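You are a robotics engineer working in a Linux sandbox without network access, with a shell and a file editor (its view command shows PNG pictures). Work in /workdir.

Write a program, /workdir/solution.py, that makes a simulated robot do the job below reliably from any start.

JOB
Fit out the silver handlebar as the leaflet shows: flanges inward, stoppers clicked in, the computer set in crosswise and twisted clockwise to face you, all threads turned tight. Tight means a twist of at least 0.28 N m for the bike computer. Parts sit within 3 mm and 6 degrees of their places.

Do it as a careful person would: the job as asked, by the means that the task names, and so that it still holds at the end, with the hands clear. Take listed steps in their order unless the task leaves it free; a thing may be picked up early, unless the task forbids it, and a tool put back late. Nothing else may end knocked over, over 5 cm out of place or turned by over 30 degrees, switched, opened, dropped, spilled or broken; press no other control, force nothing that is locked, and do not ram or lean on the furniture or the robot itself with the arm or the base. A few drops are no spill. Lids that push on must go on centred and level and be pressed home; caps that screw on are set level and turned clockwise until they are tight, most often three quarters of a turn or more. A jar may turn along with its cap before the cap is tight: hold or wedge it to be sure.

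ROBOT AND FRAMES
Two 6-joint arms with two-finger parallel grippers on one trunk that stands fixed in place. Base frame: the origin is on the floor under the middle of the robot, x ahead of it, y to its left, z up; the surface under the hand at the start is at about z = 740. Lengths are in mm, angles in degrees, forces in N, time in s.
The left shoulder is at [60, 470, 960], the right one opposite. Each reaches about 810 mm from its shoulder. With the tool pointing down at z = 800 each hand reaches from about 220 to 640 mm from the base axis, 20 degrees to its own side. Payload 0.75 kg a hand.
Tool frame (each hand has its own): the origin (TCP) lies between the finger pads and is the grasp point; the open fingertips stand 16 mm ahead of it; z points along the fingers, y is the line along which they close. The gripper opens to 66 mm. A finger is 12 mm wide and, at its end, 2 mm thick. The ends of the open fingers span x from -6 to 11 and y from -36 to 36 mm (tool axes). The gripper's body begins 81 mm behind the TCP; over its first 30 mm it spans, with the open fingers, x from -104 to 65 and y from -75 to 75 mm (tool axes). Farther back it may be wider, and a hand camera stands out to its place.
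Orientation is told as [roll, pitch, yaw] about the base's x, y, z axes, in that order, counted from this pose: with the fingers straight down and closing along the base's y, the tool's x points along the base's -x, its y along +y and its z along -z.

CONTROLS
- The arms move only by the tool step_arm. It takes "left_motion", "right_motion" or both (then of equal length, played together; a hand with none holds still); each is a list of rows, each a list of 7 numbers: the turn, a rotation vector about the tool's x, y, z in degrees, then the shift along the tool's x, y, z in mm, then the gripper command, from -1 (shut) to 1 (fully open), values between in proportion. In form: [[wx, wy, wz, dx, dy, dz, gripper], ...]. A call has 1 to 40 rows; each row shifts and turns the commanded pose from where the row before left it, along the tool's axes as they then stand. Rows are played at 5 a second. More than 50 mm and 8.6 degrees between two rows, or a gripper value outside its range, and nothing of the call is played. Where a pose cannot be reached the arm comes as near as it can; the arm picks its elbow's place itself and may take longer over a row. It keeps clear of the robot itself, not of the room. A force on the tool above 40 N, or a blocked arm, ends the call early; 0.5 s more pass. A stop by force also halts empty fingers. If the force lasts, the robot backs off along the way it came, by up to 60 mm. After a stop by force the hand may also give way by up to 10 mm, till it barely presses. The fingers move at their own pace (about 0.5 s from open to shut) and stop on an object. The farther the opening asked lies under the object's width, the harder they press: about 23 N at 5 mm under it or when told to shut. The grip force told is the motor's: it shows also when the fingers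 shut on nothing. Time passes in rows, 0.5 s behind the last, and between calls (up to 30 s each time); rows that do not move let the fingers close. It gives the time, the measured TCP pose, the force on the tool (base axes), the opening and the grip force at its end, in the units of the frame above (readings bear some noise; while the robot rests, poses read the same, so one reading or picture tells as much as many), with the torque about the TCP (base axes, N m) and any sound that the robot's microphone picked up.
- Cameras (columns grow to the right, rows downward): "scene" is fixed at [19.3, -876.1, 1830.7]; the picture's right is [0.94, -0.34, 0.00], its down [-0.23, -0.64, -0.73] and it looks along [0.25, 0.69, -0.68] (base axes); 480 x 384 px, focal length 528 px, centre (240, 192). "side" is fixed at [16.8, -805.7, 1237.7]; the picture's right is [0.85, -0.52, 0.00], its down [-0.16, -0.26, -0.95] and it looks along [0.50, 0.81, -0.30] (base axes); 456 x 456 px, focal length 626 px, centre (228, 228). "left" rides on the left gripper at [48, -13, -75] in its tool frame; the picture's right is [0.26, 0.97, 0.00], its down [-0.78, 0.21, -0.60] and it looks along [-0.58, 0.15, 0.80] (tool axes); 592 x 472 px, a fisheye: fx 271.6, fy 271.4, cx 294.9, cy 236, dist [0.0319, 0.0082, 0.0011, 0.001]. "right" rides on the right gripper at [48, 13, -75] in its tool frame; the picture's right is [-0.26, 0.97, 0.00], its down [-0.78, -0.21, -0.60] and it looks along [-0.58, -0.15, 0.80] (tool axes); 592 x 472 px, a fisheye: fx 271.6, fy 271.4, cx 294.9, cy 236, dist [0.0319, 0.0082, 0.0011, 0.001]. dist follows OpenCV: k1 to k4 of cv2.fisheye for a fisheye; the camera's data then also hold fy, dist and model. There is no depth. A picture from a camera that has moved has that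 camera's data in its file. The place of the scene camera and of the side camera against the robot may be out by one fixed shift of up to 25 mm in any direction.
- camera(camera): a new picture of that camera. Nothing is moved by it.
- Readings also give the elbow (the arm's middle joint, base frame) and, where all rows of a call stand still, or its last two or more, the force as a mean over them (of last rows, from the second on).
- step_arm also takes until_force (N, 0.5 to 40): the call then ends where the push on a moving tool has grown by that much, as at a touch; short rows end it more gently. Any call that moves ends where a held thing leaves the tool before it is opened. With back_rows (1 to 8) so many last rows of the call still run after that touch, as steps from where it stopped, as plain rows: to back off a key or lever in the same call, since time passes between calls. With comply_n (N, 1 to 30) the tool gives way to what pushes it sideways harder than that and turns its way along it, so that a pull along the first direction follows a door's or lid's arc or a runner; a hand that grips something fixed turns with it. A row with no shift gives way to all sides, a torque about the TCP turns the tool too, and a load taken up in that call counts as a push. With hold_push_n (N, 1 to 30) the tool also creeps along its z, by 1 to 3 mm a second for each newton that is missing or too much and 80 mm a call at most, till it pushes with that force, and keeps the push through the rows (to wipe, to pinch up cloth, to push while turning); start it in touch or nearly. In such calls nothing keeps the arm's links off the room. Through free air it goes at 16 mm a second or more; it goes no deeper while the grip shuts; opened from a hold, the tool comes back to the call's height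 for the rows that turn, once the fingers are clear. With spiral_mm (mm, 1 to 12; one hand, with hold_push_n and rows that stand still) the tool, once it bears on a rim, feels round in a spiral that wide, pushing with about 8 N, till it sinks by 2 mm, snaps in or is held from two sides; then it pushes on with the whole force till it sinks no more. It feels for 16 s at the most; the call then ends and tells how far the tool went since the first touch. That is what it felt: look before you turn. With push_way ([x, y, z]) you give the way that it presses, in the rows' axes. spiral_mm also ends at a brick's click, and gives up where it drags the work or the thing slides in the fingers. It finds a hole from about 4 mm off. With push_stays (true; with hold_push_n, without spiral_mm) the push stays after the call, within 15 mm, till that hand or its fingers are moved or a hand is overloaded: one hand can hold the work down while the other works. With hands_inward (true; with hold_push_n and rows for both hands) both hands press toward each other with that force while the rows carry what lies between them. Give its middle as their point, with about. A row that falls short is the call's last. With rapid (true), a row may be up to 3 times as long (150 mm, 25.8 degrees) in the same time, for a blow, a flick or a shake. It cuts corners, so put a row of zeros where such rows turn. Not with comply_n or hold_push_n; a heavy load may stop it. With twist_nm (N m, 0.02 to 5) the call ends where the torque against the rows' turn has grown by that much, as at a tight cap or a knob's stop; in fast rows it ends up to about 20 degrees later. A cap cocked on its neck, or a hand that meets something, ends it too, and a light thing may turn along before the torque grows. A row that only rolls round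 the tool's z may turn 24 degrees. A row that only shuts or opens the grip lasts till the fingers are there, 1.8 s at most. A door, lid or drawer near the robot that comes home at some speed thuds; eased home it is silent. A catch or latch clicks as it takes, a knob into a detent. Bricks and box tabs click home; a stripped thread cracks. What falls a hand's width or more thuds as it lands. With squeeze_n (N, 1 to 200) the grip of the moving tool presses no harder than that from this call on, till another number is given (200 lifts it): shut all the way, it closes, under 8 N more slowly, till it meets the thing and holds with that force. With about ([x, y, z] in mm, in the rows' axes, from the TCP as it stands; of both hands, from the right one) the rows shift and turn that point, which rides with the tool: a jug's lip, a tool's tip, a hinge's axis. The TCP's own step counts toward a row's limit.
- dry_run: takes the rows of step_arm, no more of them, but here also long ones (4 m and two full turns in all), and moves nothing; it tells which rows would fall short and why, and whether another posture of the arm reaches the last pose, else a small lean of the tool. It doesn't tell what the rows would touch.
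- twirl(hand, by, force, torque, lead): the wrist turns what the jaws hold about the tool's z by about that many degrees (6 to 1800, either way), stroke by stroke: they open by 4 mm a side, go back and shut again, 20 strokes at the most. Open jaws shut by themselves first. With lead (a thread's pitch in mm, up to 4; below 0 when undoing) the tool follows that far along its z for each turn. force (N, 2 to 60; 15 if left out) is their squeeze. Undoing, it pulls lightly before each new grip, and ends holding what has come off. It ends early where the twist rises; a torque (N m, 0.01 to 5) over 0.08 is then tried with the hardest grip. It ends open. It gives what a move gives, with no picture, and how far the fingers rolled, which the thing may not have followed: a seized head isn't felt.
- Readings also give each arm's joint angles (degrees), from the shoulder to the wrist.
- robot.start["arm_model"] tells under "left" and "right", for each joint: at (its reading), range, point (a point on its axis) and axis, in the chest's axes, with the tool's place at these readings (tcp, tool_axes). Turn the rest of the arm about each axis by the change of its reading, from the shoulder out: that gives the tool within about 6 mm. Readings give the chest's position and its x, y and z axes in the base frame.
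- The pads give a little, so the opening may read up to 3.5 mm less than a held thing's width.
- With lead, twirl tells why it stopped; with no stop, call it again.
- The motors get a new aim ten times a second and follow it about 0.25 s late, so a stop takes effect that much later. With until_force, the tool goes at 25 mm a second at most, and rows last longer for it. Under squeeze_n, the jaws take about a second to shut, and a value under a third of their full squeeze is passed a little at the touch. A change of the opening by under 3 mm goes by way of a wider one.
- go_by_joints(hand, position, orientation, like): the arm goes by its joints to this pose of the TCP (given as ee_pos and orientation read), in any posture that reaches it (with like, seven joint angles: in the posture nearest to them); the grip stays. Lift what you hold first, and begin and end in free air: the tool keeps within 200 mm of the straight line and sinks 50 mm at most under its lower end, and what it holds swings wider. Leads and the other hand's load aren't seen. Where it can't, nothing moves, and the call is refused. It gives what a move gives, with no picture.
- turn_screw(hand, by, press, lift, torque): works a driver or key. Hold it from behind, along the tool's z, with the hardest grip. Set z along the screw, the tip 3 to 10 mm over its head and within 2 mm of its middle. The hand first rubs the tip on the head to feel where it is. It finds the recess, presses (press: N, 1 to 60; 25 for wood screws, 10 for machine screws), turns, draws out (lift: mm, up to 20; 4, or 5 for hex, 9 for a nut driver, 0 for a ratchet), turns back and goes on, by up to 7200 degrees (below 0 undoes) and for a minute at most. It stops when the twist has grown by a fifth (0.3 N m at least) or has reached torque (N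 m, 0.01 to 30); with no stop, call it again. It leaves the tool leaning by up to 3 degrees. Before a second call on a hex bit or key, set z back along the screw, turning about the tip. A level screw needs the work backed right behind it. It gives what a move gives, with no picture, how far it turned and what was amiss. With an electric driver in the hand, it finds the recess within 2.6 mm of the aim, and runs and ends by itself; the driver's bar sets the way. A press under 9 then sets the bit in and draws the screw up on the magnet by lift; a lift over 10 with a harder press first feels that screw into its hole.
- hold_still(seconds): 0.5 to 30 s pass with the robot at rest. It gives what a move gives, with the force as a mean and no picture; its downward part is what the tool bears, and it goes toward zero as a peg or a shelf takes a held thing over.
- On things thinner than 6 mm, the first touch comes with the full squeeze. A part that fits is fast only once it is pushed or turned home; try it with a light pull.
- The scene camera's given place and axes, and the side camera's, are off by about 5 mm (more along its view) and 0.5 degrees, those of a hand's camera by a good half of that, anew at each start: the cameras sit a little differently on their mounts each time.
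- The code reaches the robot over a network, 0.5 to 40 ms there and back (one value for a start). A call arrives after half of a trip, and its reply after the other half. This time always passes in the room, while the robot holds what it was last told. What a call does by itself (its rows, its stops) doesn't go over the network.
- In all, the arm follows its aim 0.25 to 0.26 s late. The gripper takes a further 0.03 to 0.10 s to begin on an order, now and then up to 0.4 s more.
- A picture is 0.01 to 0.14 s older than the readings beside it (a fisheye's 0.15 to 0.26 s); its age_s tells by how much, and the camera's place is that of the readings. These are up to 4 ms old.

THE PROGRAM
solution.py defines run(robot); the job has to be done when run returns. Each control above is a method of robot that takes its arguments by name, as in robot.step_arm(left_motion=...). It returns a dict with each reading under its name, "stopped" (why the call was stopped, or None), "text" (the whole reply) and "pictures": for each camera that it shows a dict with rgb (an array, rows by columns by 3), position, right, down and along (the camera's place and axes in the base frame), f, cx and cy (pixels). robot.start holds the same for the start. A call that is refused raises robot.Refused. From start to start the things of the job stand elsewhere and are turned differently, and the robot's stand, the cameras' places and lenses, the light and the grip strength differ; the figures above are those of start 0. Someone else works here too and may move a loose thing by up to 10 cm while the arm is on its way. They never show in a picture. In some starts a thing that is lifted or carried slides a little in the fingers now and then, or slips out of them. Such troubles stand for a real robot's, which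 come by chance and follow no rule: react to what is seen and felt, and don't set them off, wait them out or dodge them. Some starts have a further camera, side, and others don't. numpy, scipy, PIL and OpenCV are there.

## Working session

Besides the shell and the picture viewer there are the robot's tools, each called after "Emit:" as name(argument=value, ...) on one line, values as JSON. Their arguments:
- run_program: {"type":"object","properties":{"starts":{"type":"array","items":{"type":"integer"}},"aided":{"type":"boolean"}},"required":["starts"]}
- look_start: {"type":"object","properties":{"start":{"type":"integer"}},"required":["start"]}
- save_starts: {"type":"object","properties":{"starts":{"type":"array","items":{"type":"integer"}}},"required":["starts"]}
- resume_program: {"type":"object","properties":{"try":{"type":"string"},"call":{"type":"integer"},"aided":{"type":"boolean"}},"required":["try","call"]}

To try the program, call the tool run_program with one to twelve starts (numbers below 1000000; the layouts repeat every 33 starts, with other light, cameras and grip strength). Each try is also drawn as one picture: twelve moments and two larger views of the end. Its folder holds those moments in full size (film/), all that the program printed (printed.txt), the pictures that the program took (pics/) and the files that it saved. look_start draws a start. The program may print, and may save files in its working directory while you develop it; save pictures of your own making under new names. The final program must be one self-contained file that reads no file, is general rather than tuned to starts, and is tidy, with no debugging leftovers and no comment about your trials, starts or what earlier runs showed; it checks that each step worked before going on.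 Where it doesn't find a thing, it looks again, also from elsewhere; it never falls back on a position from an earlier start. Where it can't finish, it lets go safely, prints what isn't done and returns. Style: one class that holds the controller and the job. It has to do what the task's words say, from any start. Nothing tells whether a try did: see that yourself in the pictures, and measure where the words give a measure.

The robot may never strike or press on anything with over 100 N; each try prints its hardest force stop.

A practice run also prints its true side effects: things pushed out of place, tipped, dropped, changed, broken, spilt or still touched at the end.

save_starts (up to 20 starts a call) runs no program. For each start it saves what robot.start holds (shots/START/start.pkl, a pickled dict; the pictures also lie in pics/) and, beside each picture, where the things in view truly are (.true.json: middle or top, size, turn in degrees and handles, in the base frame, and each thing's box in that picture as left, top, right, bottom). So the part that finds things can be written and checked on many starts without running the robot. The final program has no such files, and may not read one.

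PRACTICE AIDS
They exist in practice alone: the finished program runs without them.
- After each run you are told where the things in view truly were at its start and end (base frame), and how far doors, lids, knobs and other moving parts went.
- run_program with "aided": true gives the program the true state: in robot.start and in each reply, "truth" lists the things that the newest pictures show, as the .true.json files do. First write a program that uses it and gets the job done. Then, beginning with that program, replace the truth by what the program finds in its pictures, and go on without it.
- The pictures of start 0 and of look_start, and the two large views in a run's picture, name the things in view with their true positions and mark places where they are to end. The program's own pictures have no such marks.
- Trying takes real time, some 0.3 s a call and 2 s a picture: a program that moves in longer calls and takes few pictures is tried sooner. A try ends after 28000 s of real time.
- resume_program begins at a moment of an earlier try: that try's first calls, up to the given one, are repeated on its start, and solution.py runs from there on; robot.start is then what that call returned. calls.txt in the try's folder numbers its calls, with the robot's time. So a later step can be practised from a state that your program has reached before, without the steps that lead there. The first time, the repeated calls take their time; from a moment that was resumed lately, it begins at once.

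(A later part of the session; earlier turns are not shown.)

View /workdir/view/a.png

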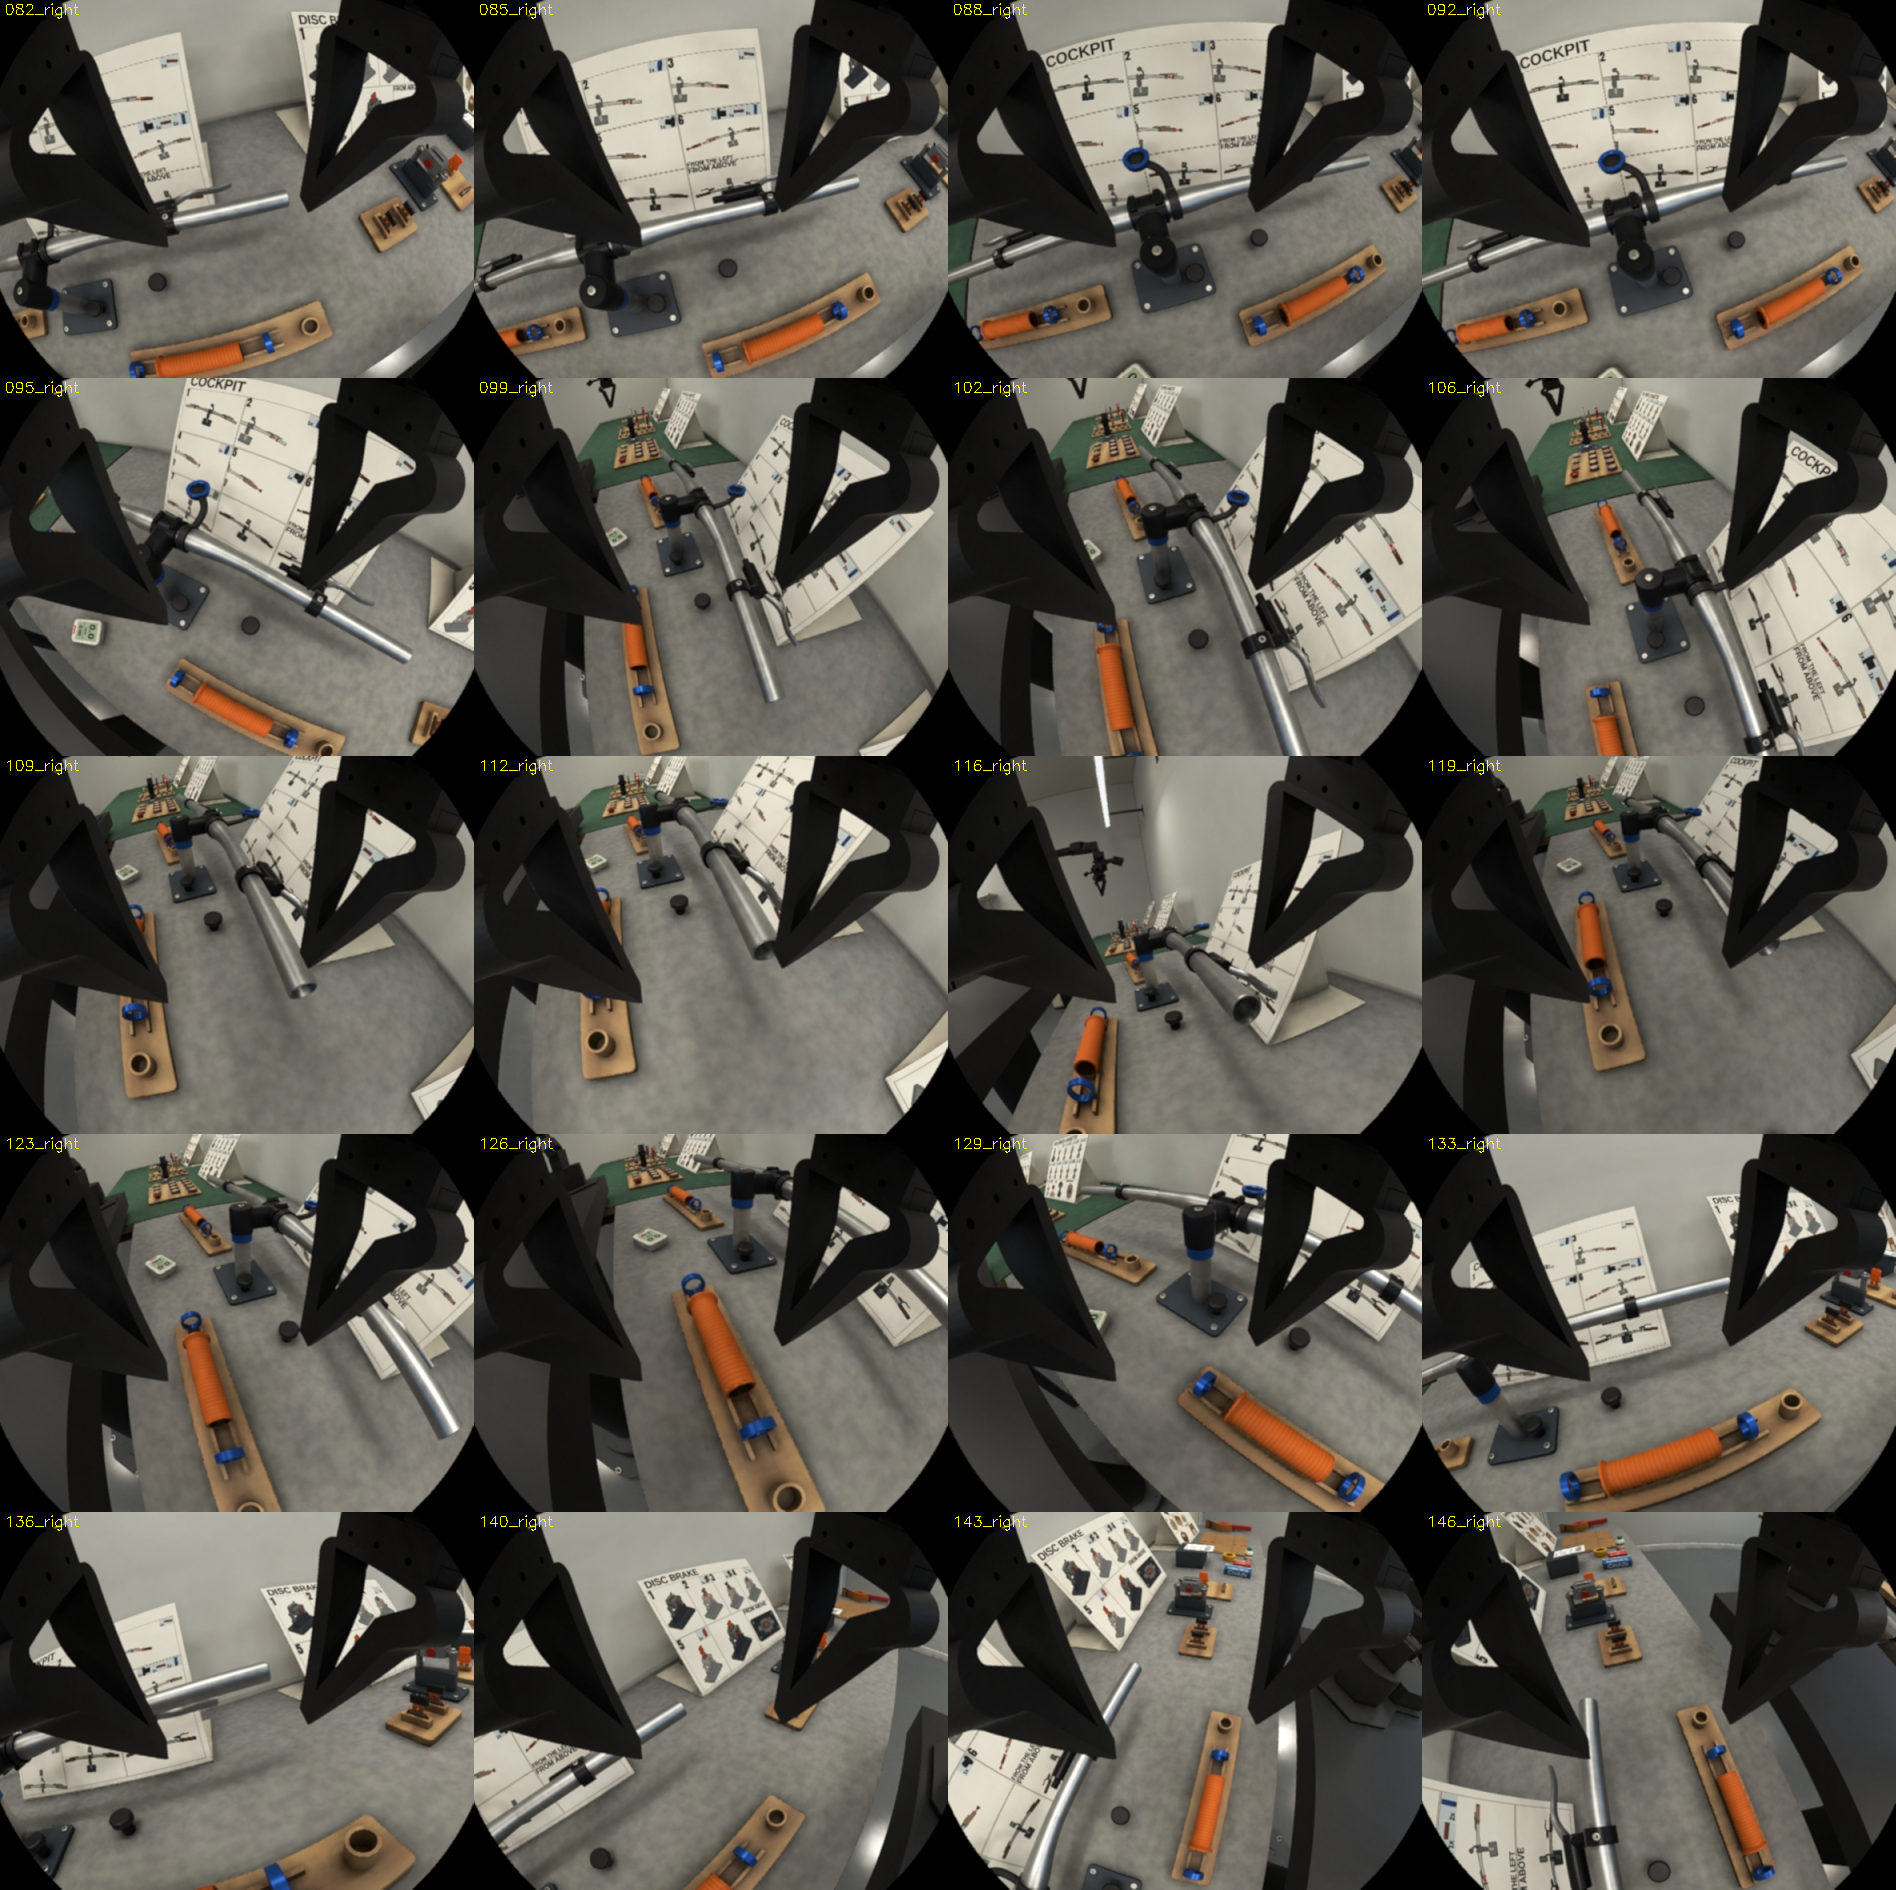

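```bash
cd /workdir; cat > kin0.py <<'E'
import numpy as np, cv2, pickle
from scipy.spatial.transform import Rotation as Rot
R0=np.diag([-1.,1,-1])
def rpy(o): return Rot.from_euler('xyz',o,degrees=True).as_matrix()@R0
def rv(v): return cv2.Rodrigues(np.asarray(v,float))[0]
def lg(R): return Rot.from_matrix(R).as_rotvec()
IDX=[0,1,3,4,5,6]
class Arm:
    def __init__(s,start,h):
        m=start['arm_model'][h]; s.h=h
        s.at=np.radians(np.array(m['at'])[IDX]); s.pt=np.array(m['point'])[IDX]+start['chest position']; s.ax=np.array(m['axis'])[IDX]
        s.ax/=np.linalg.norm(s.ax,axis=1)[:,None]
        s.tcp=np.array(m['tcp'])+start['chest position']; U,_,V=np.linalg.svd(np.array(m['tool_axes']).T); s.R=U@V
    def fk(s,q,full=False):
        R=np.eye(3);t=np.zeros(3);P=[];Ax=[]
        for j in range(6):
            P.append(R@s.pt[j]+t);Ax.append(R@s.ax[j])
            Rj=rv(s.ax[j]*(q[j]-s.at[j])); t=t+R@(s.pt[j]-Rj@s.pt[j]); R=R@Rj
        if full: return R@s.tcp+t,R@s.R,np.array(P),np.array(Ax)
        return R@s.tcp+t,R@s.R
def qof(r,h): return np.radians(np.array(r[h+'_joint angles'])[IDX])
def camR(p):
    U,_,V=np.linalg.svd(np.array([p['right'],p['down'],p['along']]).T); return U@V
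def proj(p,Xc):
    if 'dist' not in p: return np.stack([p['cx']+p['f']*Xc[...,0]/Xc[...,2],p['cy']+p['f']*Xc[...,1]/Xc[...,2]],-1)
    r=np.hypot(Xc[...,0],Xc[...,1])+1e-9; th=np.arctan2(r,Xc[...,2]); k=p['dist']; t2=th*th
    d=th*(1+t2*(k[0]+t2*(k[1]+t2*(k[2]+t2*k[3]))))/r
    return np.stack([p['cx']+p['f']*d*Xc[...,0],p['cy']+p['fy']*d*Xc[...,1]],-1)
def rays(p,uv):
    uv=np.asarray(uv,float); x=(uv[...,0]-p['cx'])/p['f']; y=(uv[...,1]-p['cy'])/p.get('fy',p['f'])
    if 'dist' not in p:
        d=np.stack([x,y,np.ones_like(x)],-1); return d/np.linalg.norm(d,axis=-1,keepdims=True)
    r=np.hypot(x,y)+1e-9; th=r.copy(); k=p['dist']
    for i in range(8): t2=th*th; th=r/(1+t2*(k[0]+t2*(k[1]+t2*(k[2]+t2*k[3]))))
    return np.stack([np.sin(th)*x/r,np.sin(th)*y/r,np.cos(th)],-1)
E
cat > t1.py <<'E'
from kin0 import *
np.set_printoptions(precision=2,suppress=True,linewidth=200)
for run in ['005_start1','005_start7']:
  st,log=pickle.load(open(f'runs/{run}/log.pkl','rb'))
  for h in ['right','left']:
    A=Arm(st,h); E=[]
    print(h,'zero',A.fk(np.zeros(6),True)[0],A.fk(np.zeros(6),True)[2].tolist().__repr__()[:0],A.fk(np.zeros(6),True)[2].ravel())
    for c,r,pic in log:
        if c!=h: continue
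        p=pic['pictures'][c]; q=qof(r,h); t,R=A.fk(q); Rr=rpy(r[h+'_orientation']); tr=np.array(r[h+'_ee_pos'])
        E.append(np.r_[t-tr,np.degrees(lg(R@Rr.T)),Rr.T@(p['position']-tr),np.degrees(lg(Rr.T@camR(p))),p['age_s']])
    E=np.array(E); print(E.mean(0)); print(E.std(0)); print(p['f'],p['fy'],p['cx'],p['cy'],p['dist'])
import glob
for n in range(0,36,5):
    s=pickle.load(open(f'shots/{n}/start.pkl','rb'))
    for h in ['right','left']:
        p=s['pictures'][h]; Rr=rpy(s[h+'_orientation']); tr=np.array(s[h+'_ee_pos'])
        print(n,h,Rr.T@(p['position']-tr),np.degrees(lg(Rr.T@camR(p))),p['f'],p['cx'],p['cy'],p['dist'],p['rgb'].shape,p['age_s'])
E
python3 t1.py
```

```text
right zero [ 119.12 -470.34 1759.74]  [  59.8  -470.3   911.9    59.8  -470.3   960.    119.33 -470.29 1259.97  119.31 -470.28 1459.99  119.25 -470.34 1559.99  119.2  -470.3  1664.72]
[ -0.17  -0.32  -0.02  -0.01   0.01  -0.02  48.02  12.89 -74.15 -25.69 -33.34 100.82   0.22]
[0.26 0.29 0.29 0.05 0.05 0.06 0.34 0.35 0.18 0.07 0.05 0.03 0.01]
271.6 271.4 294.9 236.0 [0.03 0.01 0.   0.  ]
left zero [ 119.36  469.64 1759.76]  [  59.8   469.7   912.     59.8   469.7   960.    119.4   469.72 1260.05  119.45  469.7  1460.02  119.42  469.68 1560.02  119.44  469.66 1664.84]
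[ -0.15  -0.29   0.01   0.01  -0.01  -0.02  47.58 -12.45 -75.09 -31.13 -23.96  72.44   0.21]
[0.19 0.2  0.33 0.04 0.06 0.05 0.42 0.85 0.28 0.06 0.04 0.04 0.01]
271.6 271.4 294.9 236.0 [0.03 0.01 0.   0.  ]
right zero [ 119.47 -470.34 1759.61]  [  59.9  -470.3   911.9    59.9  -470.3   959.9   119.52 -470.31 1259.89  119.52 -470.28 1459.87  119.52 -470.26 1559.86  119.56 -470.29 1664.59]
[ -0.05  -0.31  -0.11  -0.     0.    -0.02  48.36  12.61 -74.24 -25.73 -33.3  100.68   0.22]
[0.22 0.28 0.32 0.04 0.05 0.06 0.24 0.28 0.21 0.03 0.05 0.04 0.01]
271.6 271.4 294.9 236.0 [0.03 0.01 0.   0.  ]
left zero [ 119.22  469.68 1759.67]  [  59.9   469.7   911.8    59.9   469.7   959.9   119.37  469.7  1259.87  119.37  469.72 1459.95  119.36  469.66 1559.92  119.31  469.66 1664.64]
[  0.05  -0.3   -0.12  -0.01  -0.01   0.01  48.78 -13.07 -75.05 -31.18 -23.93  72.3    0.24]
[0.21 0.24 0.27 0.04 0.07 0.05 0.36 0.61 0.23 0.04 0.04 0.03 0.01]
271.6 271.4 294.9 236.0 [0.03 0.01 0.   0.  ]
0 right [ 48.21  12.45 -74.21] [-25.77 -33.39 100.88] 271.6 294.9 236.0 [0.03 0.01 0.   0.  ] (472, 592, 3) 0.185
0 left [ 49.25 -12.9  -75.17] [-31.15 -23.99  72.44] 271.6 294.9 236.0 [0.03 0.01 0.   0.  ] (472, 592, 3) 0.239
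5 right [ 48.4   13.24 -73.96] [-25.78 -33.32 100.85] 271.6 294.9 236.0 [0.03 0.01 0.   0.  ] (472, 592, 3) 0.201
5 left [ 47.2  -12.12 -75.1 ] [-31.19 -23.88  72.52] 271.6 294.9 236.0 [0.03 0.01 0.   0.  ] (472, 592, 3) 0.181
10 right [ 48.34  12.91 -74.19] [-25.69 -33.33 100.76] 271.6 294.9 236.0 [0.03 0.01 0.   0.  ] (472, 592, 3) 0.254
10 left [ 47.8  -11.9  -75.12] [-31.11 -23.93  72.39] 271.6 294.9 236.0 [0.03 0.01 0.   0.  ] (472, 592, 3) 0.214
15 right [ 48.16  12.3  -73.85] [-25.66 -33.33 100.86] 271.6 294.9 236.0 [0.03 0.01 0.   0.  ] (472, 592, 3) 0.174
15 left [ 49.4  -13.2  -75.42] [-31.12 -23.91  72.44] 271.6 294.9 236.0 [0.03 0.01 0.   0.  ] (472, 592, 3) 0.182
20 right [ 48.06  12.98 -74.25] [-25.69 -33.35 100.81] 271.6 294.9 236.0 [0.03 0.01 0.   0.  ] (472, 592, 3) 0.182
20 left [ 47.77 -13.52 -75.3 ] [-31.19 -23.95  72.44] 271.6 294.9 236.0 [0.03 0.01 0.   0.  ] (472, 592, 3) 0.232
25 right [ 48.01  13.19 -74.2 ] [-25.61 -33.28 100.94] 271.6 294.9 236.0 [0.03 0.01 0.   0.  ] (472, 592, 3) 0.211
25 left [ 47.3  -13.42 -74.84] [-31.16 -23.94  72.49] 271.6 294.9 236.0 [0.03 0.01 0.   0.  ] (472, 592, 3) 0.225
30 right [ 48.01  12.4  -74.47] [-25.66 -33.37 100.76] 271.6 294.9 236.0 [0.03 0.01 0.   0.  ] (472, 592, 3) 0.175
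30 left [ 48.84 -13.15 -75.31] [-31.14 -23.89  72.45] 271.6 294.9 236.0 [0.03 0.01 0.   0.  ] (472, 592, 3) 0.162
35 right [ 48.61  12.79 -74.16] [-25.66 -33.23 100.72] 271.6 294.9 236.0 [0.03 0.01 0.   0.  ] (472, 592, 3) 0.239
35 left [ 47.74 -11.62 -75.34] [-31.11 -23.85  72.37] 271.6 294.9 236.0 [0.03 0.01 0.   0.  ] (472, 592, 3) 0.191
```

```bash
cd /workdir; cat > sfm.py <<'E'
from kin0 import *
import sys
from scipy.optimize import least_squares
from scipy.sparse import lil_matrix, coo_matrix
import scipy.sparse.linalg as sla, scipy.sparse as sp
np.set_printoptions(precision=2,suppress=True,linewidth=200)
run=sys.argv[1]
st,log=pickle.load(open(f'runs/{run}/log.pkl','rb'))
V=[(c,r,pic['pictures'][c]) for c,r,pic in log if c in('left','right')]
masks={}
for h in ('left','right'):
    mx=np.max([cv2.GaussianBlur(p['rgb'],(0,0),1).max(2) for c,r,p in V if c==h],0)
    m=(mx>90).astype(np.uint8); m=cv2.erode(m,np.ones((11,11),np.uint8)); masks[h]=m
    cv2.imwrite(f'view/mask_{h}.png',mx)
sift=cv2.SIFT_create(4000,contrastThreshold=0.008,sigma=1.6)
F=[]
for c,r,p in V:
    g=cv2.cvtColor(p['rgb'],cv2.COLOR_RGB2GRAY)
    k,d=sift.detectAndCompute(g,masks[c]); uv=np.array([x.pt for x in k])-0.25
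    d=np.sqrt(d/d.sum(1,keepdims=True))
    F.append((uv,d,rays(p,uv)))
print([len(f[0]) for f in F])
C=np.array([p['position'] for c,r,p in V]); R=np.array([camR(p) for c,r,p in V])
def match(C,R,gate,ratio,ransac):
    par={}
    def find(a):
        while par.setdefault(a,a)!=a: a=par[a]
        return a
    for i in range(len(V)):
      for j in range(i):
        b=C[j]-C[i]
        if np.linalg.norm(b)>350 or R[i][:,2]@R[j][:,2]<0.3: continue
        S=F[i][1]@F[j][1].T
        a=F[i][2]@R[i].T; c=F[j][2]@R[j].T
        n=np.cross(a,b); n/=np.linalg.norm(n,axis=1)[:,None]
        if np.linalg.norm(b)>15: S[np.abs(n@c.T)>gate]=0
        m=S.argmax(1); o=np.partition(S,-2,axis=1)[:,-2:]; D=np.sqrt(np.maximum(2-2*o,0))
        ok=(D[:,1]<ratio*D[:,0])&(S.argmax(0)[m]==np.arange(len(m)))&(D[:,1]<0.45)
        I=np.where(ok)[0]; J=m[I]
        if ransac:
            x=F[i][2][I];y=F[j][2][J]; g=(x[:,2]>0.4)&(y[:,2]>0.4); I=I[g];J=J[g];x=x[g];y=y[g]
            if len(I)<15: continue
            E,inl=cv2.findEssentialMat(x[:,:2]/x[:,2:],y[:,:2]/y[:,2:],np.eye(3),cv2.RANSAC,0.999,0.004)
            if inl is None or inl.sum()<15: continue
            I=I[inl[:,0]>0];J=J[inl[:,0]>0]
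        for u,v in zip(I,J): par[find((i,u))]=find((j,v))
    T={}
    for a in list(par): T.setdefault(find(a),[]).append(a)
    return [t for t in T.values() if len({i for i,_ in t})==len(t)>=3]
def tri(T,C,R):
    X=[]
    for t in T:
        A=np.zeros((3,3));b=np.zeros(3)
        for i,u in t:
            d=R[i]@F[i][2][u]; P=np.eye(3)-np.outer(d,d); A+=P; b+=P@C[i]
        X.append(np.linalg.solve(A+1e-6*np.eye(3),b))
    return np.array(X)
def skew(v):
    z=np.zeros(len(v)); return np.stack([np.stack([z,-v[:,2],v[:,1]],-1),np.stack([v[:,2],z,-v[:,0]],-1),np.stack([-v[:,1],v[:,0],z],-1)],1)
def ba(T,C,R,C0,R0_,scales):
    X=tri(T,C,R); ok=[k for k,t in enumerate(T) if all((X[k]-C[i])@R[i]@F[i][2][u]>50 for i,u in t) and np.linalg.norm(X[k]-[450,0,800])<1200]
    T=[T[k] for k in ok]; X=X[ok]; C=C.copy(); R=R.copy()
    vi=np.array([i for t in T for i,u in t]); pi=np.array([k for k,t in enumerate(T) for _ in t]); d=np.array([F[i][2][u] for t in T for i,u in t]); n=len(V)
    for sc in scales:
        w=X[pi]-C[vi]; L=np.linalg.norm(w,axis=1); w/=L[:,None]; dw=np.einsum('nij,nj->ni',R[vi],d)
        r=(w-dw)*272; e=np.linalg.norm(r,axis=1); W=1/np.sqrt(1+(e/sc)**2)/0.4
        P=(np.eye(3)-w[:,:,None]*w[:,None,:])/L[:,None,None]*272
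        J=np.concatenate([-P,skew(dw)*272,P],2)*W[:,None,None]
        cols=np.concatenate([vi[:,None]*6+np.arange(6),6*n+pi[:,None]*3+np.arange(3)],1)
        J=coo_matrix((J.ravel(),(np.repeat(np.arange(3*len(vi)),9),np.repeat(cols,3,0).ravel())),shape=(3*len(vi),6*n+3*len(X))).tocsr()
        pw=np.r_[np.tile([1/8.]*3+[1/0.08]*3,n),np.full(3*len(X),1e-3)]**2
        r0=np.r_[np.c_[C-C0,[lg(a@b.T) for a,b in zip(R,R0_)]].ravel(),np.zeros(3*len(X))]
        dx=sla.spsolve((J.T@J+sp.diags(pw)).tocsc(),-(J.T@(r*W[:,None]).ravel()+pw*r0))
        dc=dx[:6*n].reshape(n,6); C+=dc[:,:3]; R=np.array([rv(a)@b for a,b in zip(dc[:,3:],R)]); X+=dx[6*n:].reshape(-1,3)
    print('tracks',len(T),'obs',len(vi),'median',np.median(e),'inl',np.mean(e<1), np.bincount(vi[e<1],minlength=n))
    good=np.bincount(pi,e>1)==0
    return C,R,X,good,T
T=match(C,R,0.15,0.8,True)
C1,R1,X,g,T=ba(T,C,R,C,R,[20,10,5,3,2,2,1,1,1,0.7,0.7])
T=match(C1,R1,0.008,0.8,False)
C1,R1,X,g,T=ba(T,C1,R1,C,R,[2,1,1,0.7,0.5,0.5,0.5,0.5])
# level by the table
Y=X[g]; tb=Y[(np.abs(Y[:,2]-740)<40)&(Y[:,0]>280)&(Y[:,0]<650)&(np.abs(Y[:,1])<500)]
best=(0,)
rng=np.random.default_rng(0)
for k in range(2000):
    s=tb[rng.choice(len(tb),3,False)]; n=np.cross(s[1]-s[0],s[2]-s[0]); n/=np.linalg.norm(n)+1e-9
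    inl=np.abs((tb-s[0])@n)<1.2
    if inl.sum()>best[0]: best=(inl.sum(),inl)
P=tb[best[1]]; m=P.mean(0); n=np.linalg.svd(P-m)[2][2]; n*=np.sign(n[2]); print('table',best[0],len(tb),m,n*57.3)
pickle.dump((V,C1,R1,X,g,T,m,n),open(f'sfm_{run}.pkl','wb'))
for i,(c,r,p) in enumerate(V):
    Rt=rpy(r[c+'_orientation']); D=R1[i]@R[i].T
    tcp=C1[i]+D@(np.array(r[c+'_ee_pos'])-C[i])
    print(i,c,np.degrees(qof(r,c)).round(),'dC',C1[i]-C[i],'dTCP',tcp-r[c+'_ee_pos'],'dR',np.degrees(lg(D)))
E
time python3 sfm.py 005_start1; time python3 sfm.py 005_start7 | head -5
```

```text
[1521, 1716, 1609, 1721, 1563, 1438, 1379, 1642, 1124, 1156, 941, 1097, 1208, 1091, 1357, 1526, 1207, 1288, 1551, 1353, 1772, 1043, 1203, 1449, 1396, 1423, 1487, 1582, 1729, 1220, 1166, 1285, 1287, 1528, 1329, 1541, 1058, 1127, 1163, 1414, 1283, 1220]
tracks 3151 obs 15909 median 0.2589679774609987 inl 0.9145137972216985 [402 581 537 580 471 394 377 440 342 335 153 307 270 164 154 306 225 325 459 273 346 327 407 521 514 507 477 482 515 350 304 194 383 378 207 238 183  95 183 322 259 262]
tracks 3155 obs 15786 median 0.25399640657647937 inl 0.8751425313568986 [388 515 487 530 442 368 321 392 327 306 144 299 260 179 162 305 236 332 451 290 375 302 380 479 478 435 437 429 477 321 263 199 355 350 229 259 193 117 180 314 271 238]
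table 473 767 [430.81 -30.97 745.11] [-0.35 -0.22 57.3 ]
0 right [26.  5. 93.  1. 83. 25.] dC [0.48 1.07 2.24] dTCP [0.7  3.72 1.97] dR [ 3.99 -0.67 -3.28]
1 right [41. 25. 63.  0. 93. 42.] dC [ 0.54 -0.22  5.02] dTCP [-0.51  2.72  3.92] dR [ 3.95  0.39 -2.71]
2 right [ 51.  52.  15.   0. 113.  51.] dC [ 1.36 -1.18  6.64] dTCP [-0.17  2.17  5.19] dR [ 3.66  0.89 -1.82]
3 right [ 51.  52.  15.   0. 113.  51.] dC [ 2.02 -0.65  7.37] dTCP [0.58 2.68 5.95] dR [ 3.64  0.83 -1.73]
4 right [ 40.  29.  56.  -0. 106.  -4.] dC [-1.07 -1.57  1.75] dTCP [-0.59  2.46  2.8 ] dR [ 3.86  0.21 -2.56]
5 right [ 22.   6.  89.   1.  86. -68.] dC [-2.01 -1.13 -1.73] dTCP [1.48 3.52 2.21] dR [ 4.27 -0.61 -3.07]
6 right [ 34.  15.  83.   1.  82. -57.] dC [-2.45 -1.26 -0.87] dTCP [0.29 3.33 2.85] dR [ 4.24  0.14 -3.29]
7 right [ 43.  29.  53.   0.  97. -47.] dC [-2.17 -2.65  0.74] dTCP [-1.    2.1   4.27] dR [ 4.18  0.77 -2.41]
8 right [ 15.   8. 106.   1.  66. -76.] dC [-1.8  -0.74 -1.9 ] dTCP [3.31 3.11 1.83] dR [ 3.89 -1.16 -4.13]
9 right [ 12.   9. 110.   1.  61. -79.] dC [-1.47 -0.62 -2.32] dTCP [4.02 2.92 1.38] dR [ 3.77 -1.31 -4.33]
10 right [  -8.   12.  114.   44.   68. -121.] dC [ 2.72 -1.04  1.85] dTCP [10.26 -1.45  5.78] dR [ 2.55 -0.5  -4.95]
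11 right [ 13.  -4. 120.   1.  64. -77.] dC [-1.56  0.28 -2.77] dTCP [3.71 4.   0.96] dR [ 3.84 -1.16 -4.26]
12 right [ 34.   1. 114.   1.  64. -56.] dC [-2.84  0.4  -1.45] dTCP [0.84 4.36 2.12] dR [ 4.01  0.02 -4.15]
13 right [ 40.   0. 127.   1.  53. -50.] dC [-2.68  0.38 -1.4 ] dTCP [1.19 3.85 1.8 ] dR [ 3.7   0.19 -4.68]
14 right [56. 15. 98.  0. 66. -4.] dC [-1.82  1.34  2.54] dTCP [-0.83  3.51  4.1 ] dR [ 3.67  1.27 -4.08]
15 right [ 62.  -7. 129. -36.  48.  84.] dC [-0.22  1.61  1.8 ] dTCP [-2.21 -0.15 -1.35] dR [ 4.12  1.6  -3.49]
16 right [ 48.  -6. 145. -71.  30. 108.] dC [-0.02  0.09  0.36] dTCP [-1.56 -3.3  -2.62] dR [ 4.37  1.3  -3.72]
17 right [ 42. -10. 119. -20.  66.  79.] dC [0.81 1.08 1.95] dTCP [-1.8   2.35 -1.59] dR [ 4.34  0.09 -3.16]
18 right [39.  5. 90.  0. 86. 98.] dC [ 2.1  -0.71  5.37] dTCP [-0.73  3.62  2.32] dR [ 3.73  0.32 -3.02]
19 right [ 28.  10.  90.   1.  80. 117.] dC [ 3.24 -2.09  5.46] dTCP [1.07 3.61 2.51] dR [ 3.68 -0.33 -3.34]
20 right [ -3. -24. 110.   1.  94.  -3.] dC [ 1.52  1.1  -1.93] dTCP [ 4.15  3.58 -0.53] dR [ 3.63 -2.4  -2.59]
21 left [26.  4. 93.  0. 83. 26.] dC [ 1.15  1.02 -0.7 ] dTCP [ 0.42  2.26 -0.92] dR [-1.49 -0.16  3.97]
22 left [42. 25. 62. -0. 93. 41.] dC [ 1.96  2.39 -0.93] dTCP [ 0.72  3.58 -1.47] dR [-1.32  0.26  3.62]
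23 left [ 51.  52.  14.  -0. 114.  51.] dC [ 3.96  2.09 -1.01] dTCP [ 2.76  3.06 -1.58] dR [-1.06  0.38  2.9 ]
24 left [ 51.  54.  13.  -0. 114.  50.] dC [ 4.45  1.99 -0.78] dTCP [ 3.22  2.91 -1.37] dR [-1.08  0.39  2.88]
25 left [ 40.  29.  56.  -1. 106.  -5.] dC [ 0.4   1.01 -2.93] dTCP [ 1.76  1.38 -2.45] dR [-1.1  -0.37  3.44]
26 left [ 22.   6.  88.   0.  86. -68.] dC [-2.02 -2.   -2.41] dTCP [ 2.16 -3.59 -0.61] dR [-1.93 -0.69  3.87]
27 left [ 34.  15.  83.   0.  82. -57.] dC [-1.58 -1.71 -2.86] dTCP [ 2.15 -3.14 -1.29] dR [-1.78 -0.27  3.99]
28 left [ 44.  29.  53.  -0.  98. -47.] dC [-0.72 -1.65 -3.26] dTCP [ 2.23 -3.05 -1.85] dR [-1.65 -0.02  3.45]
29 left [ 14.   8. 105.   0.  67. -76.] dC [-2.08 -1.19 -2.29] dTCP [ 2.97 -2.45 -0.54] dR [-1.79 -0.94  4.5 ]
30 left [ 11.   8. 110.   0.  61. -79.] dC [-2.   -1.2  -1.75] dTCP [ 3.29 -2.26  0.02] dR [-1.76 -1.01  4.64]
31 left [  -9.   12.  113.   43.   69. -121.] dC [ 0.23 -3.34  4.38] dTCP [ 7.13 -2.64  6.14] dR [-1.29  0.53  4.85]
32 left [ 13.  -3. 119.   1.  64. -77.] dC [-2.18 -2.21 -2.29] dTCP [ 2.99 -3.39 -0.53] dR [-1.78 -0.93  4.6 ]
33 left [ 34.   1. 114.   0.  65. -56.] dC [-1.92 -2.53 -3.07] dTCP [ 2.37 -3.59 -1.59] dR [-1.66 -0.31  4.57]
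34 left [ 40.   0. 126.   0.  54. -51.] dC [-2.   -2.28 -3.21] dTCP [ 2.54 -2.92 -1.92] dR [-1.43 -0.31  4.91]
35 left [56. 15. 99. -0. 66. -4.] dC [ 0.79 -1.71 -3.56] dTCP [ 3.11 -0.42 -3.06] dR [-1.13  0.29  4.5 ]
36 left [ 62.  -7. 129. -36.  48.  84.] dC [ 3.34  2.06 -1.3 ] dTCP [ 1.7   6.11 -2.9 ] dR [-2.16  0.76  4.15]
37 left [ 47.  -6. 145. -72.  30. 108.] dC [3.53 4.35 0.08] dTCP [ 2.14  9.23 -1.58] dR [-2.64  0.67  4.18]
38 left [ 42. -10. 118. -21.  66.  79.] dC [ 1.78  3.33 -0.41] dTCP [-1.7   5.05 -2.21] dR [-2.09  0.06  4.08]
39 left [39.  5. 89. -0. 86. 98.] dC [-0.72  3.45 -0.33] dTCP [-4.65  2.21 -1.66] dR [-1.48  0.53  3.88]
40 left [ 28.  10.  89.   0.  80. 118.] dC [-2.08  4.83  0.34] dTCP [-5.65  1.45 -1.04] dR [-1.76  0.2   4.03]
41 left [ -2. -24. 110.   1.  94.  -2.] dC [ 1.   -0.13 -0.4 ] dTCP [1.59 0.93 0.15] dR [-1.48 -1.05  3.6 ]
[1690, 1448, 1588, 1501, 1624, 1538, 1453, 1494, 1243, 1253, 1146, 1358, 1299, 1114, 1445, 1479, 1309, 1584, 1752, 1437, 1955, 1288, 1514, 1665, 1596, 1319, 1504, 1537, 1609, 1375, 1302, 1303, 1261, 1400, 1211, 1444, 1277, 1337, 1078, 1260, 1218, 1191]
tracks 3365 obs 17716 median 0.26166576590827617 inl 0.9149920975389478 [609 608 578 602 559 505 432 392 443 409 177 455 386 260 229 347 192 469 533 379 518 397 540 597 577 386 434 419 437 375 333 176 352 306 216 212 255 160 172 298 190 296]
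tracks 3340 obs 17380 median 0.24711588812983004 inl 0.8838895281933257 [569 557 532 516 507 464 388 368 422 380 166 416 356 239 251 364 203 469 506 391 521 380 490 539 524 336 419 393 408 366 317 176 348 298 192 208 244 148 190 285 223 293]
table 615 973 [419.24 -86.08 739.78] [-0.86 -0.26 57.29]
0 right [26.  5. 93.  1. 83. 26.] dC [-1.83 -1.76 -0.39] dTCP [-1.16 -2.65  0.18] dR [-1.82 -0.22  1.82]
real	4m50.501s
user	5m29.360s
sys	0m25.665s

real	3m26.960s
user	4m19.624s
sys	0m12.885s
```

```bash
cd /workdir; ls *.pkl; cat > fit0.py <<'E'
from kin0 import *
import sys
from scipy.optimize import least_squares
np.set_printoptions(precision=2,suppress=True,linewidth=200)
run=sys.argv[1]
st,log=pickle.load(open(f'runs/{run}/log.pkl','rb'))
V,C1,R1,X,g,T,m,n=pickle.load(open(f'sfm_{run}.pkl','rb'))
arms={h:Arm(st,h) for h in('left','right')}
K=[]
for c,r,p in V:
    t,R,P,Ax=arms[c].fk(qof(r,c),True)
    ms=[(0.8,(P[1]+P[2])/2,1),(0.6,(P[2]+P[3])/2,2),(0.3,(P[3]+P[4])/2,3),(0.25,(P[4]+P[5])/2,4),(0.7,t-R[:,2]*100,5)]
    tau=np.array([sum(Ax[j]@np.cross((x-P[j])/1000,[0,0,-9.81*mm]) for mm,x,l in ms if l>=j) for j in range(6)])
    J=np.vstack([np.cross(Ax,t-P).T/1000,Ax.T]); tq=J.T@np.r_[r[c+'_force'],r[c+'_wrist_torque']]
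    K.append((P,Ax,tau,R,tq,qof(r,c)))
def model(x,terms):
    out=[]
    for i,(c,r,p) in enumerate(V):
        y=x[7:].reshape(2,-1)[int(c=='right')].reshape(-1,6); P,Ax,tau,Rt,tq,q=K[i]
        dq=y[0]/57.3
        for k,tn in enumerate(terms):
            if tn=='tau': dq=dq+y[2+k]*tau/57.3
            if tn=='fr': dq=dq+y[2+k]*np.tanh(tq/0.3)/57.3
            if tn=='q': dq=dq+y[2+k]*q/57.3
            if tn=='sg': dq=dq+y[2+k]*np.tanh(tau/0.1)/57.3
        R=np.eye(3);t=np.zeros(3)
        for j in range(6):
            Rj=rv(Ax[j]*dq[j]); t=t+R@(P[j]-Rj@P[j]); R=R@Rj
        Cc=R@(p['position']+Rt@y[1][:3])+t; Rc=R@rv(Rt@y[1][3:]/57.3)@camR(p)
        G=rv(x[:3]/57.3); o=np.array([450,0,740.])
        out.append(np.r_[(G@(C1[i]-o)*(1+x[6]/100)+o+x[3:6]-Cc)/0.3,np.degrees(lg(G@R1[i]@Rc.T))/0.08])
    return np.array(out)
def pri(x,terms):
    G=rv(x[:3]/57.3); o=np.array([450,0,740.])
    w=np.tile(np.r_[[1/3.]*6,[1/2.]*3,[1/0.3]*3,[1/1.]*(6*len(terms))],2)
    return np.r_[x[7:]*w,(G@n)[:2]/0.001,((G@(m-o))[2]*(1+x[6]/100)+x[5])/0.3]
for terms in ([],['tau'],['tau','fr'],['tau','fr','sg'],['tau','fr','q']):
    s=least_squares(lambda x:np.r_[model(x,terms).ravel(),pri(x,terms)],np.zeros(7+12*(2+len(terms))),loss='soft_l1',max_nfev=8)
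    e=model(s.x,terms)*[.3,.3,.3,.08,.08,.08]
    print(terms,'rms',np.sqrt((e**2).mean(0)),'G',s.x[:7]); print(np.hstack(s.x[7:].reshape(2,-1,6)))
    if terms==['tau','fr']: pickle.dump(s.x,open(f'fit_{run}.pkl','wb'))
E
export OMP_NUM_THREADS=1; python3 fit0.py 005_start1 > /tmp/a & python3 fit0.py 005_start7 > /tmp/b; wait; cat /tmp/a /tmp/b
```

```text
sfm_005_start1.pkl
sfm_005_start7.pkl
[] rms [1.4  2.   0.85 0.21 0.13 0.11] G [-0.2   0.33 -0.06  0.12  0.01  0.27  0.05]
[[-1.07  0.03  0.18  2.01 -0.93  1.25 -1.1  -0.57  0.1   3.22 -1.17  0.93]
 [-0.45  0.3   0.37 -0.43 -0.09 -1.35  0.15  0.24  0.05 -0.11 -0.14  0.73]]
['tau'] rms [1.55 1.76 1.78 1.97 0.64 1.97] G [-0.01  0.14  0.05  0.06 -0.01  0.07  0.24]
[[-0.52 -0.08  0.01  0.66 -0.28  0.62 -0.57  0.04  0.02  0.88 -0.24  0.65]
 [-0.13  0.    0.07 -0.06 -0.11 -0.59  0.    0.11  0.01 -0.22 -0.04  0.55]
 [-0.    0.    0.02 -0.   -0.   -0.   -0.   -0.08 -0.02  0.03  0.01  0.  ]]
['tau', 'fr'] rms [1.56 1.71 1.67 1.98 0.63 1.99] G [-0.03  0.14  0.03  0.05 -0.01  0.07  0.25]
[[-0.52 -0.08  0.01  0.64 -0.27  0.6  -0.53  0.03  0.02  0.87 -0.22  0.63]
 [-0.12  0.01  0.07 -0.06 -0.11 -0.58  0.01  0.1   0.02 -0.21 -0.04  0.54]
 [-0.    0.01  0.01 -0.   -0.   -0.   -0.   -0.08 -0.02  0.03  0.01  0.  ]
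 [-0.18  0.05 -0.05  0.03  0.04 -0.02 -0.11  0.06 -0.15  0.07  0.16 -0.03]]
['tau', 'fr', 'sg'] rms [1.55 1.7  1.67 1.99 0.63 2.  ] G [-0.02  0.14  0.03  0.05 -0.01  0.07  0.25]
[[-0.51 -0.08  0.01  0.64 -0.27  0.6  -0.53  0.02  0.01  0.87 -0.22  0.63]
 [-0.12  0.01  0.07 -0.06 -0.11 -0.57  0.    0.1   0.02 -0.21 -0.05  0.54]
 [ 0.    0.01  0.02 -0.   -0.   -0.   -0.   -0.09 -0.02  0.02  0.01  0.  ]
 [-0.18  0.05 -0.05  0.03  0.04 -0.02 -0.1   0.07 -0.15  0.07  0.15 -0.03]
 [ 0.   -0.08  0.01  0.02  0.01 -0.   -0.    0.02  0.01  0.08  0.03  0.  ]]
['tau', 'fr', 'q'] rms [1.51 1.82 4.66 1.27 0.77 1.34] G [-0.07  0.2   0.04  0.11 -0.02  0.08  0.22]
[[-0.49 -0.12  0.03  1.02 -0.26  0.84 -0.58  0.01  0.    1.29 -0.23  0.89]
 [-0.15  0.    0.08 -0.03 -0.08 -0.8   0.02  0.16  0.02 -0.32 -0.02  0.75]
 [ 0.   -0.02  0.12 -0.   -0.01 -0.    0.   -0.2  -0.02  0.03  0.01  0.  ]
 [-0.2   0.02 -0.03  0.05  0.11 -0.03 -0.08  0.15 -0.1   0.11  0.23 -0.04]
 [-0.42  0.11 -0.09 -0.04 -0.35 -0.12 -0.14 -0.05  0.06 -0.11 -0.29  0.19]]
[] rms [2.02 2.85 1.39 0.29 0.24 0.46] G [-0.3  -0.01 -0.07 -0.44  0.2  -0.25  0.48]
[[-0.68  0.41 -0.24  1.05  2.67 -0.85  0.83 -0.4   0.04 -1.88  1.03 -0.72]
 [-0.89  0.5  -0.14 -0.13 -0.22  0.59  0.   -0.18 -0.01  0.42  0.05 -0.52]]
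['tau'] rms [1.9  2.75 1.71 0.32 0.31 0.22] G [-0.22  0.05 -0.02 -0.45  0.2  -0.22  0.54]
[[-0.71  0.3  -0.04  0.96  2.74 -0.85  0.64 -0.27  0.   -1.79  1.02 -0.55]
 [-0.86  0.49 -0.13 -0.27 -0.12  0.59 -0.04 -0.16 -0.03  0.4   0.06 -0.38]
 [-0.   -0.01 -0.09 -0.19 -0.06 -0.   -0.   -0.01 -0.01 -0.12 -0.05 -0.  ]]
['tau', 'fr'] rms [2.79 3.33 2.01 0.59 0.53 0.49] G [-0.21 -0.37  0.07 -0.16  0.04 -0.17  0.14]
[[-0.3  -0.03  0.    0.58  1.57 -0.54  0.74 -0.11  0.03 -1.77  0.32 -0.56]
 [-0.31  0.23 -0.16 -0.05  0.19  0.4  -0.04 -0.07  0.05  0.56  0.02 -0.49]
 [ 0.    0.03  0.14 -0.06 -0.03 -0.   -0.   -0.06  0.13 -0.07 -0.01 -0.  ]
 [-0.17 -0.05 -0.01 -0.03  0.25 -0.   -0.11 -0.06  0.13  0.16 -0.06  0.03]]
['tau', 'fr', 'sg'] rms [2.79 3.31 2.19 0.55 0.51 0.52] G [-0.19 -0.37  0.06 -0.16  0.04 -0.16  0.15]
[[-0.3  -0.02  0.01  0.58  1.53 -0.54  0.75 -0.09  0.03 -1.77  0.3  -0.56]
 [-0.3   0.23 -0.16 -0.04  0.18  0.41 -0.03 -0.07  0.05  0.54  0.02 -0.48]
 [-0.    0.04  0.15 -0.06 -0.02 -0.   -0.   -0.06  0.14 -0.06 -0.01 -0.  ]
 [-0.17 -0.04  0.01 -0.03  0.27 -0.   -0.1  -0.05  0.12  0.16 -0.06  0.03]
 [ 0.   -0.02  0.01 -0.2  -0.16 -0.    0.   -0.09  0.03 -0.17 -0.06 -0.  ]]
['tau', 'fr', 'q'] rms [2.22 2.86 1.6  0.54 0.41 0.49] G [ 0.02 -0.12 -0.1  -0.17  0.08 -0.04  0.28]
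[[-0.11  0.1  -0.03  0.65  0.93 -0.61  0.54 -0.07  0.06 -1.59  0.14 -0.67]
 [-0.26  0.19 -0.07 -0.01 -0.01  0.5  -0.05 -0.08  0.06  0.49 -0.01 -0.59]
 [-0.    0.06 -0.08 -0.05 -0.01 -0.   -0.   -0.07  0.15 -0.05 -0.01 -0.  ]
 [-0.13 -0.01 -0.01 -0.05  0.06  0.01 -0.06 -0.12  0.04  0.14  0.02  0.04]
 [-0.51 -0.01 -0.09  0.1   1.19 -0.13  0.02  0.12 -0.03  0.15  0.2   0.06]]
```

```bash
cd /workdir; python3 - <<'E'
s=open('fit0.py').read()
s=s.replace("s=least_squares(lambda x:np.r_[model(x,terms).ravel(),pri(x,terms)],np.zeros(7+12*(2+len(terms))),loss='soft_l1',max_nfev=8)","s=least_squares(lambda x:np.r_[model(x,terms).ravel(),pri(x,terms)],np.zeros(7+12*(2+len(terms))),method='lm')")
s=s.replace("Cc=R@(p['position']+Rt@y[1][:3])+t","Cc=R@(np.array(r[c+'_ee_pos'])+Rt@(y[1][:3]+[48.2,-12.8 if c=='left' else 12.8,-74.7]))+t")
s=s.replace("([],['tau'],['tau','fr'],['tau','fr','sg'],['tau','fr','q'])","([],['tau'],['tau','fr'],['tau','fr','sg'])")
s=s.replace("pickle.dump(s.x,open(f'fit_{run}.pkl','wb'))","pickle.dump(s.x,open(f'fit_{run}.pkl','wb')); E=e")
s+="\nif len(sys.argv)>2: print(np.c_[np.arange(len(E)),E][:21])\n"
open('fit0.py','w').write(s)
E
export OMP_NUM_THREADS=1; python3 fit0.py 005_start1 v > /tmp/a & python3 fit0.py 005_start7 > /tmp/b; wait; cat /tmp/a /tmp/b
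```

```text
[] rms [0.45 0.37 0.4  0.08 0.08 0.06] G [-0.37  0.32 -0.11 -0.4  -1.3  -4.57 -0.31]
[[-0.85 -0.2   0.26  1.99 -0.83  2.67 -1.03 -0.45  0.29  3.23 -1.53  1.84]
 [-2.58  3.49  7.94 -0.33 -0.16 -0.07  0.3  -0.32  3.83 -0.09 -0.26  0.02]]
['tau'] rms [0.42 0.38 0.38 0.07 0.08 0.06] G [-0.37  0.32 -0.14 -0.23 -1.54 -4.62 -0.31]
[[-0.85 -0.03  0.26  2.   -0.87  2.64 -1.05 -0.42 -0.08  3.23 -1.57  1.84]
 [-2.61  3.51  7.86 -0.33 -0.14 -0.08  0.31 -0.31  3.59 -0.09 -0.27  0.02]
 [ 0.   -0.02 -0.02 -0.32 -0.46 -0.    0.   -0.    0.11  0.01 -0.33 -0.  ]]
['tau', 'fr'] rms [0.41 0.37 0.38 0.07 0.08 0.06] G [-0.37  0.32 -0.14 -0.14 -1.55 -4.63 -0.31]
[[-0.85 -0.    0.27  1.99 -0.88  2.65 -1.06 -0.4  -0.08  3.22 -1.58  1.83]
 [-2.62  3.51  7.82 -0.33 -0.14 -0.08  0.31 -0.3   3.59 -0.09 -0.26  0.02]
 [ 0.   -0.02 -0.02 -0.33 -0.46 -0.    0.   -0.01  0.11  0.03 -0.38 -0.  ]
 [-0.03 -0.    0.01  0.11  0.01  0.01  0.01 -0.02  0.01  0.03  0.02  0.  ]]
['tau', 'fr', 'sg'] rms [0.41 0.36 0.38 0.07 0.08 0.06] G [-0.37  0.31 -0.14 -0.13 -1.55 -4.63 -0.31]
[[-0.85 -0.    0.24  1.98 -0.88  2.65 -1.06 -0.36 -0.07  3.22 -1.59  1.83]
 [-2.62  3.51  7.82 -0.33 -0.15 -0.08  0.31 -0.3   3.59 -0.09 -0.26  0.02]
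 [ 0.   -0.02 -0.02 -0.38 -0.34 -0.    0.   -0.01  0.11  0.26 -0.44 -0.  ]
 [-0.03 -0.    0.01  0.11  0.01  0.01  0.01 -0.02  0.01  0.04  0.02  0.01]
 [ 0.   -0.    0.03  0.02 -0.03 -0.02  0.   -0.04 -0.01 -0.08  0.01 -0.01]]
[[ 0.    0.21  0.29 -0.1  -0.02 -0.02  0.02]
 [ 1.   -0.17 -0.54 -0.47 -0.02  0.03 -0.03]
 [ 2.   -0.81 -0.57  0.14  0.    0.21 -0.24]
 [ 3.   -0.07  0.38  0.45 -0.01  0.12 -0.19]
 [ 4.   -0.19 -0.41 -0.61 -0.03  0.02 -0.04]
 [ 5.    0.13  0.16  0.05  0.04 -0.04  0.03]
 [ 6.   -0.37  0.08 -0.25  0.04 -0.1  -0.02]
 [ 7.   -0.88 -0.65 -0.28  0.09 -0.04 -0.01]
 [ 8.   -0.42  0.12 -0.37 -0.   -0.06  0.03]
 [ 9.    0.14  0.49 -0.25  0.02 -0.04  0.05]
 [10.   -0.1  -0.07 -0.82  0.07 -0.01  0.05]
 [11.    0.62  0.26  0.21  0.04  0.02  0.03]
 [12.    0.09 -0.02 -0.03  0.05 -0.06  0.05]
 [13.   -0.02 -0.44  0.39 -0.01  0.1   0.06]
 [14.    0.23 -0.73  1.06  0.    0.09  0.03]
 [15.   -0.08  0.03  0.59 -0.06  0.03 -0.05]
 [16.   -0.05  0.03  0.18  0.07 -0.03  0.08]
 [17.    0.24  0.13  0.47  0.03 -0.06  0.06]
 [18.    0.55 -0.44 -0.25  0.04  0.04  0.04]
 [19.   -0.01 -0.05 -0.31  0.   -0.03  0.05]
 [20.    0.97 -0.33 -0.02  0.02 -0.09  0.05]]
[] rms [0.84 0.91 0.69 0.05 0.07 0.07] G [-0.3   0.99 -0.26 -4.89 -0.9  -1.49  0.41]
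[[-0.88  0.66 -0.77  1.53  3.77 -1.94  0.48  0.01  0.32 -1.45  1.11 -0.92]
 [-5.08  1.38  1.05  0.03 -0.07  0.01 -0.31  0.24 -3.57  0.23  0.19  0.02]]
['tau'] rms [0.79 0.79 0.58 0.08 0.08 0.08] G [-0.3   0.94 -0.27 -4.52 -1.03 -1.12  0.46]
[[-0.88  0.55  0.76  1.5   3.94 -1.95  0.47 -0.15  0.82 -1.48  1.17 -0.92]
 [-5.08  1.44  1.63  0.02 -0.05  0.01 -0.23  0.24 -3.49  0.24  0.2   0.03]
 [ 0.    0.01 -0.44 -0.15  0.62  0.    0.    0.02 -0.14 -0.29  0.47 -0.01]]
['tau', 'fr'] rms [0.73 0.77 0.59 0.08 0.09 0.07] G [-0.32  0.94 -0.28 -4.43 -1.16 -1.14  0.46]
[[-0.89  0.53  0.92  1.5   3.94 -1.96  0.46 -0.13  1.07 -1.49  1.2  -0.93]
 [-5.07  1.43  1.77  0.04 -0.06  0.01 -0.29  0.23 -3.39  0.22  0.2   0.03]
 [ 0.    0.02 -0.5  -0.15  0.61  0.    0.    0.01 -0.21 -0.28  0.42 -0.01]
 [-0.    0.06 -0.04  0.01  0.1   0.18  0.05  0.05 -0.   -0.02  0.05 -0.02]]
['tau', 'fr', 'sg'] rms [0.73 0.77 0.59 0.08 0.09 0.07] G [-0.32  0.94 -0.28 -4.42 -1.15 -1.14  0.46]
[[-0.89  0.47  0.83  1.5   3.94 -1.96  0.46 -0.12  0.96 -1.49  1.2  -0.93]
 [-5.07  1.43  1.78  0.04 -0.06  0.01 -0.29  0.22 -3.39  0.23  0.2   0.03]
 [ 0.    0.02 -0.5  -0.09  0.73  0.    0.    0.01 -0.21  0.06  0.4  -0.01]
 [-0.    0.06 -0.04  0.01  0.1   0.18  0.05  0.05 -0.   -0.    0.05 -0.03]
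 [ 0.    0.05  0.09 -0.02 -0.03  0.02  0.   -0.01  0.11 -0.11  0.   -0.06]]
```

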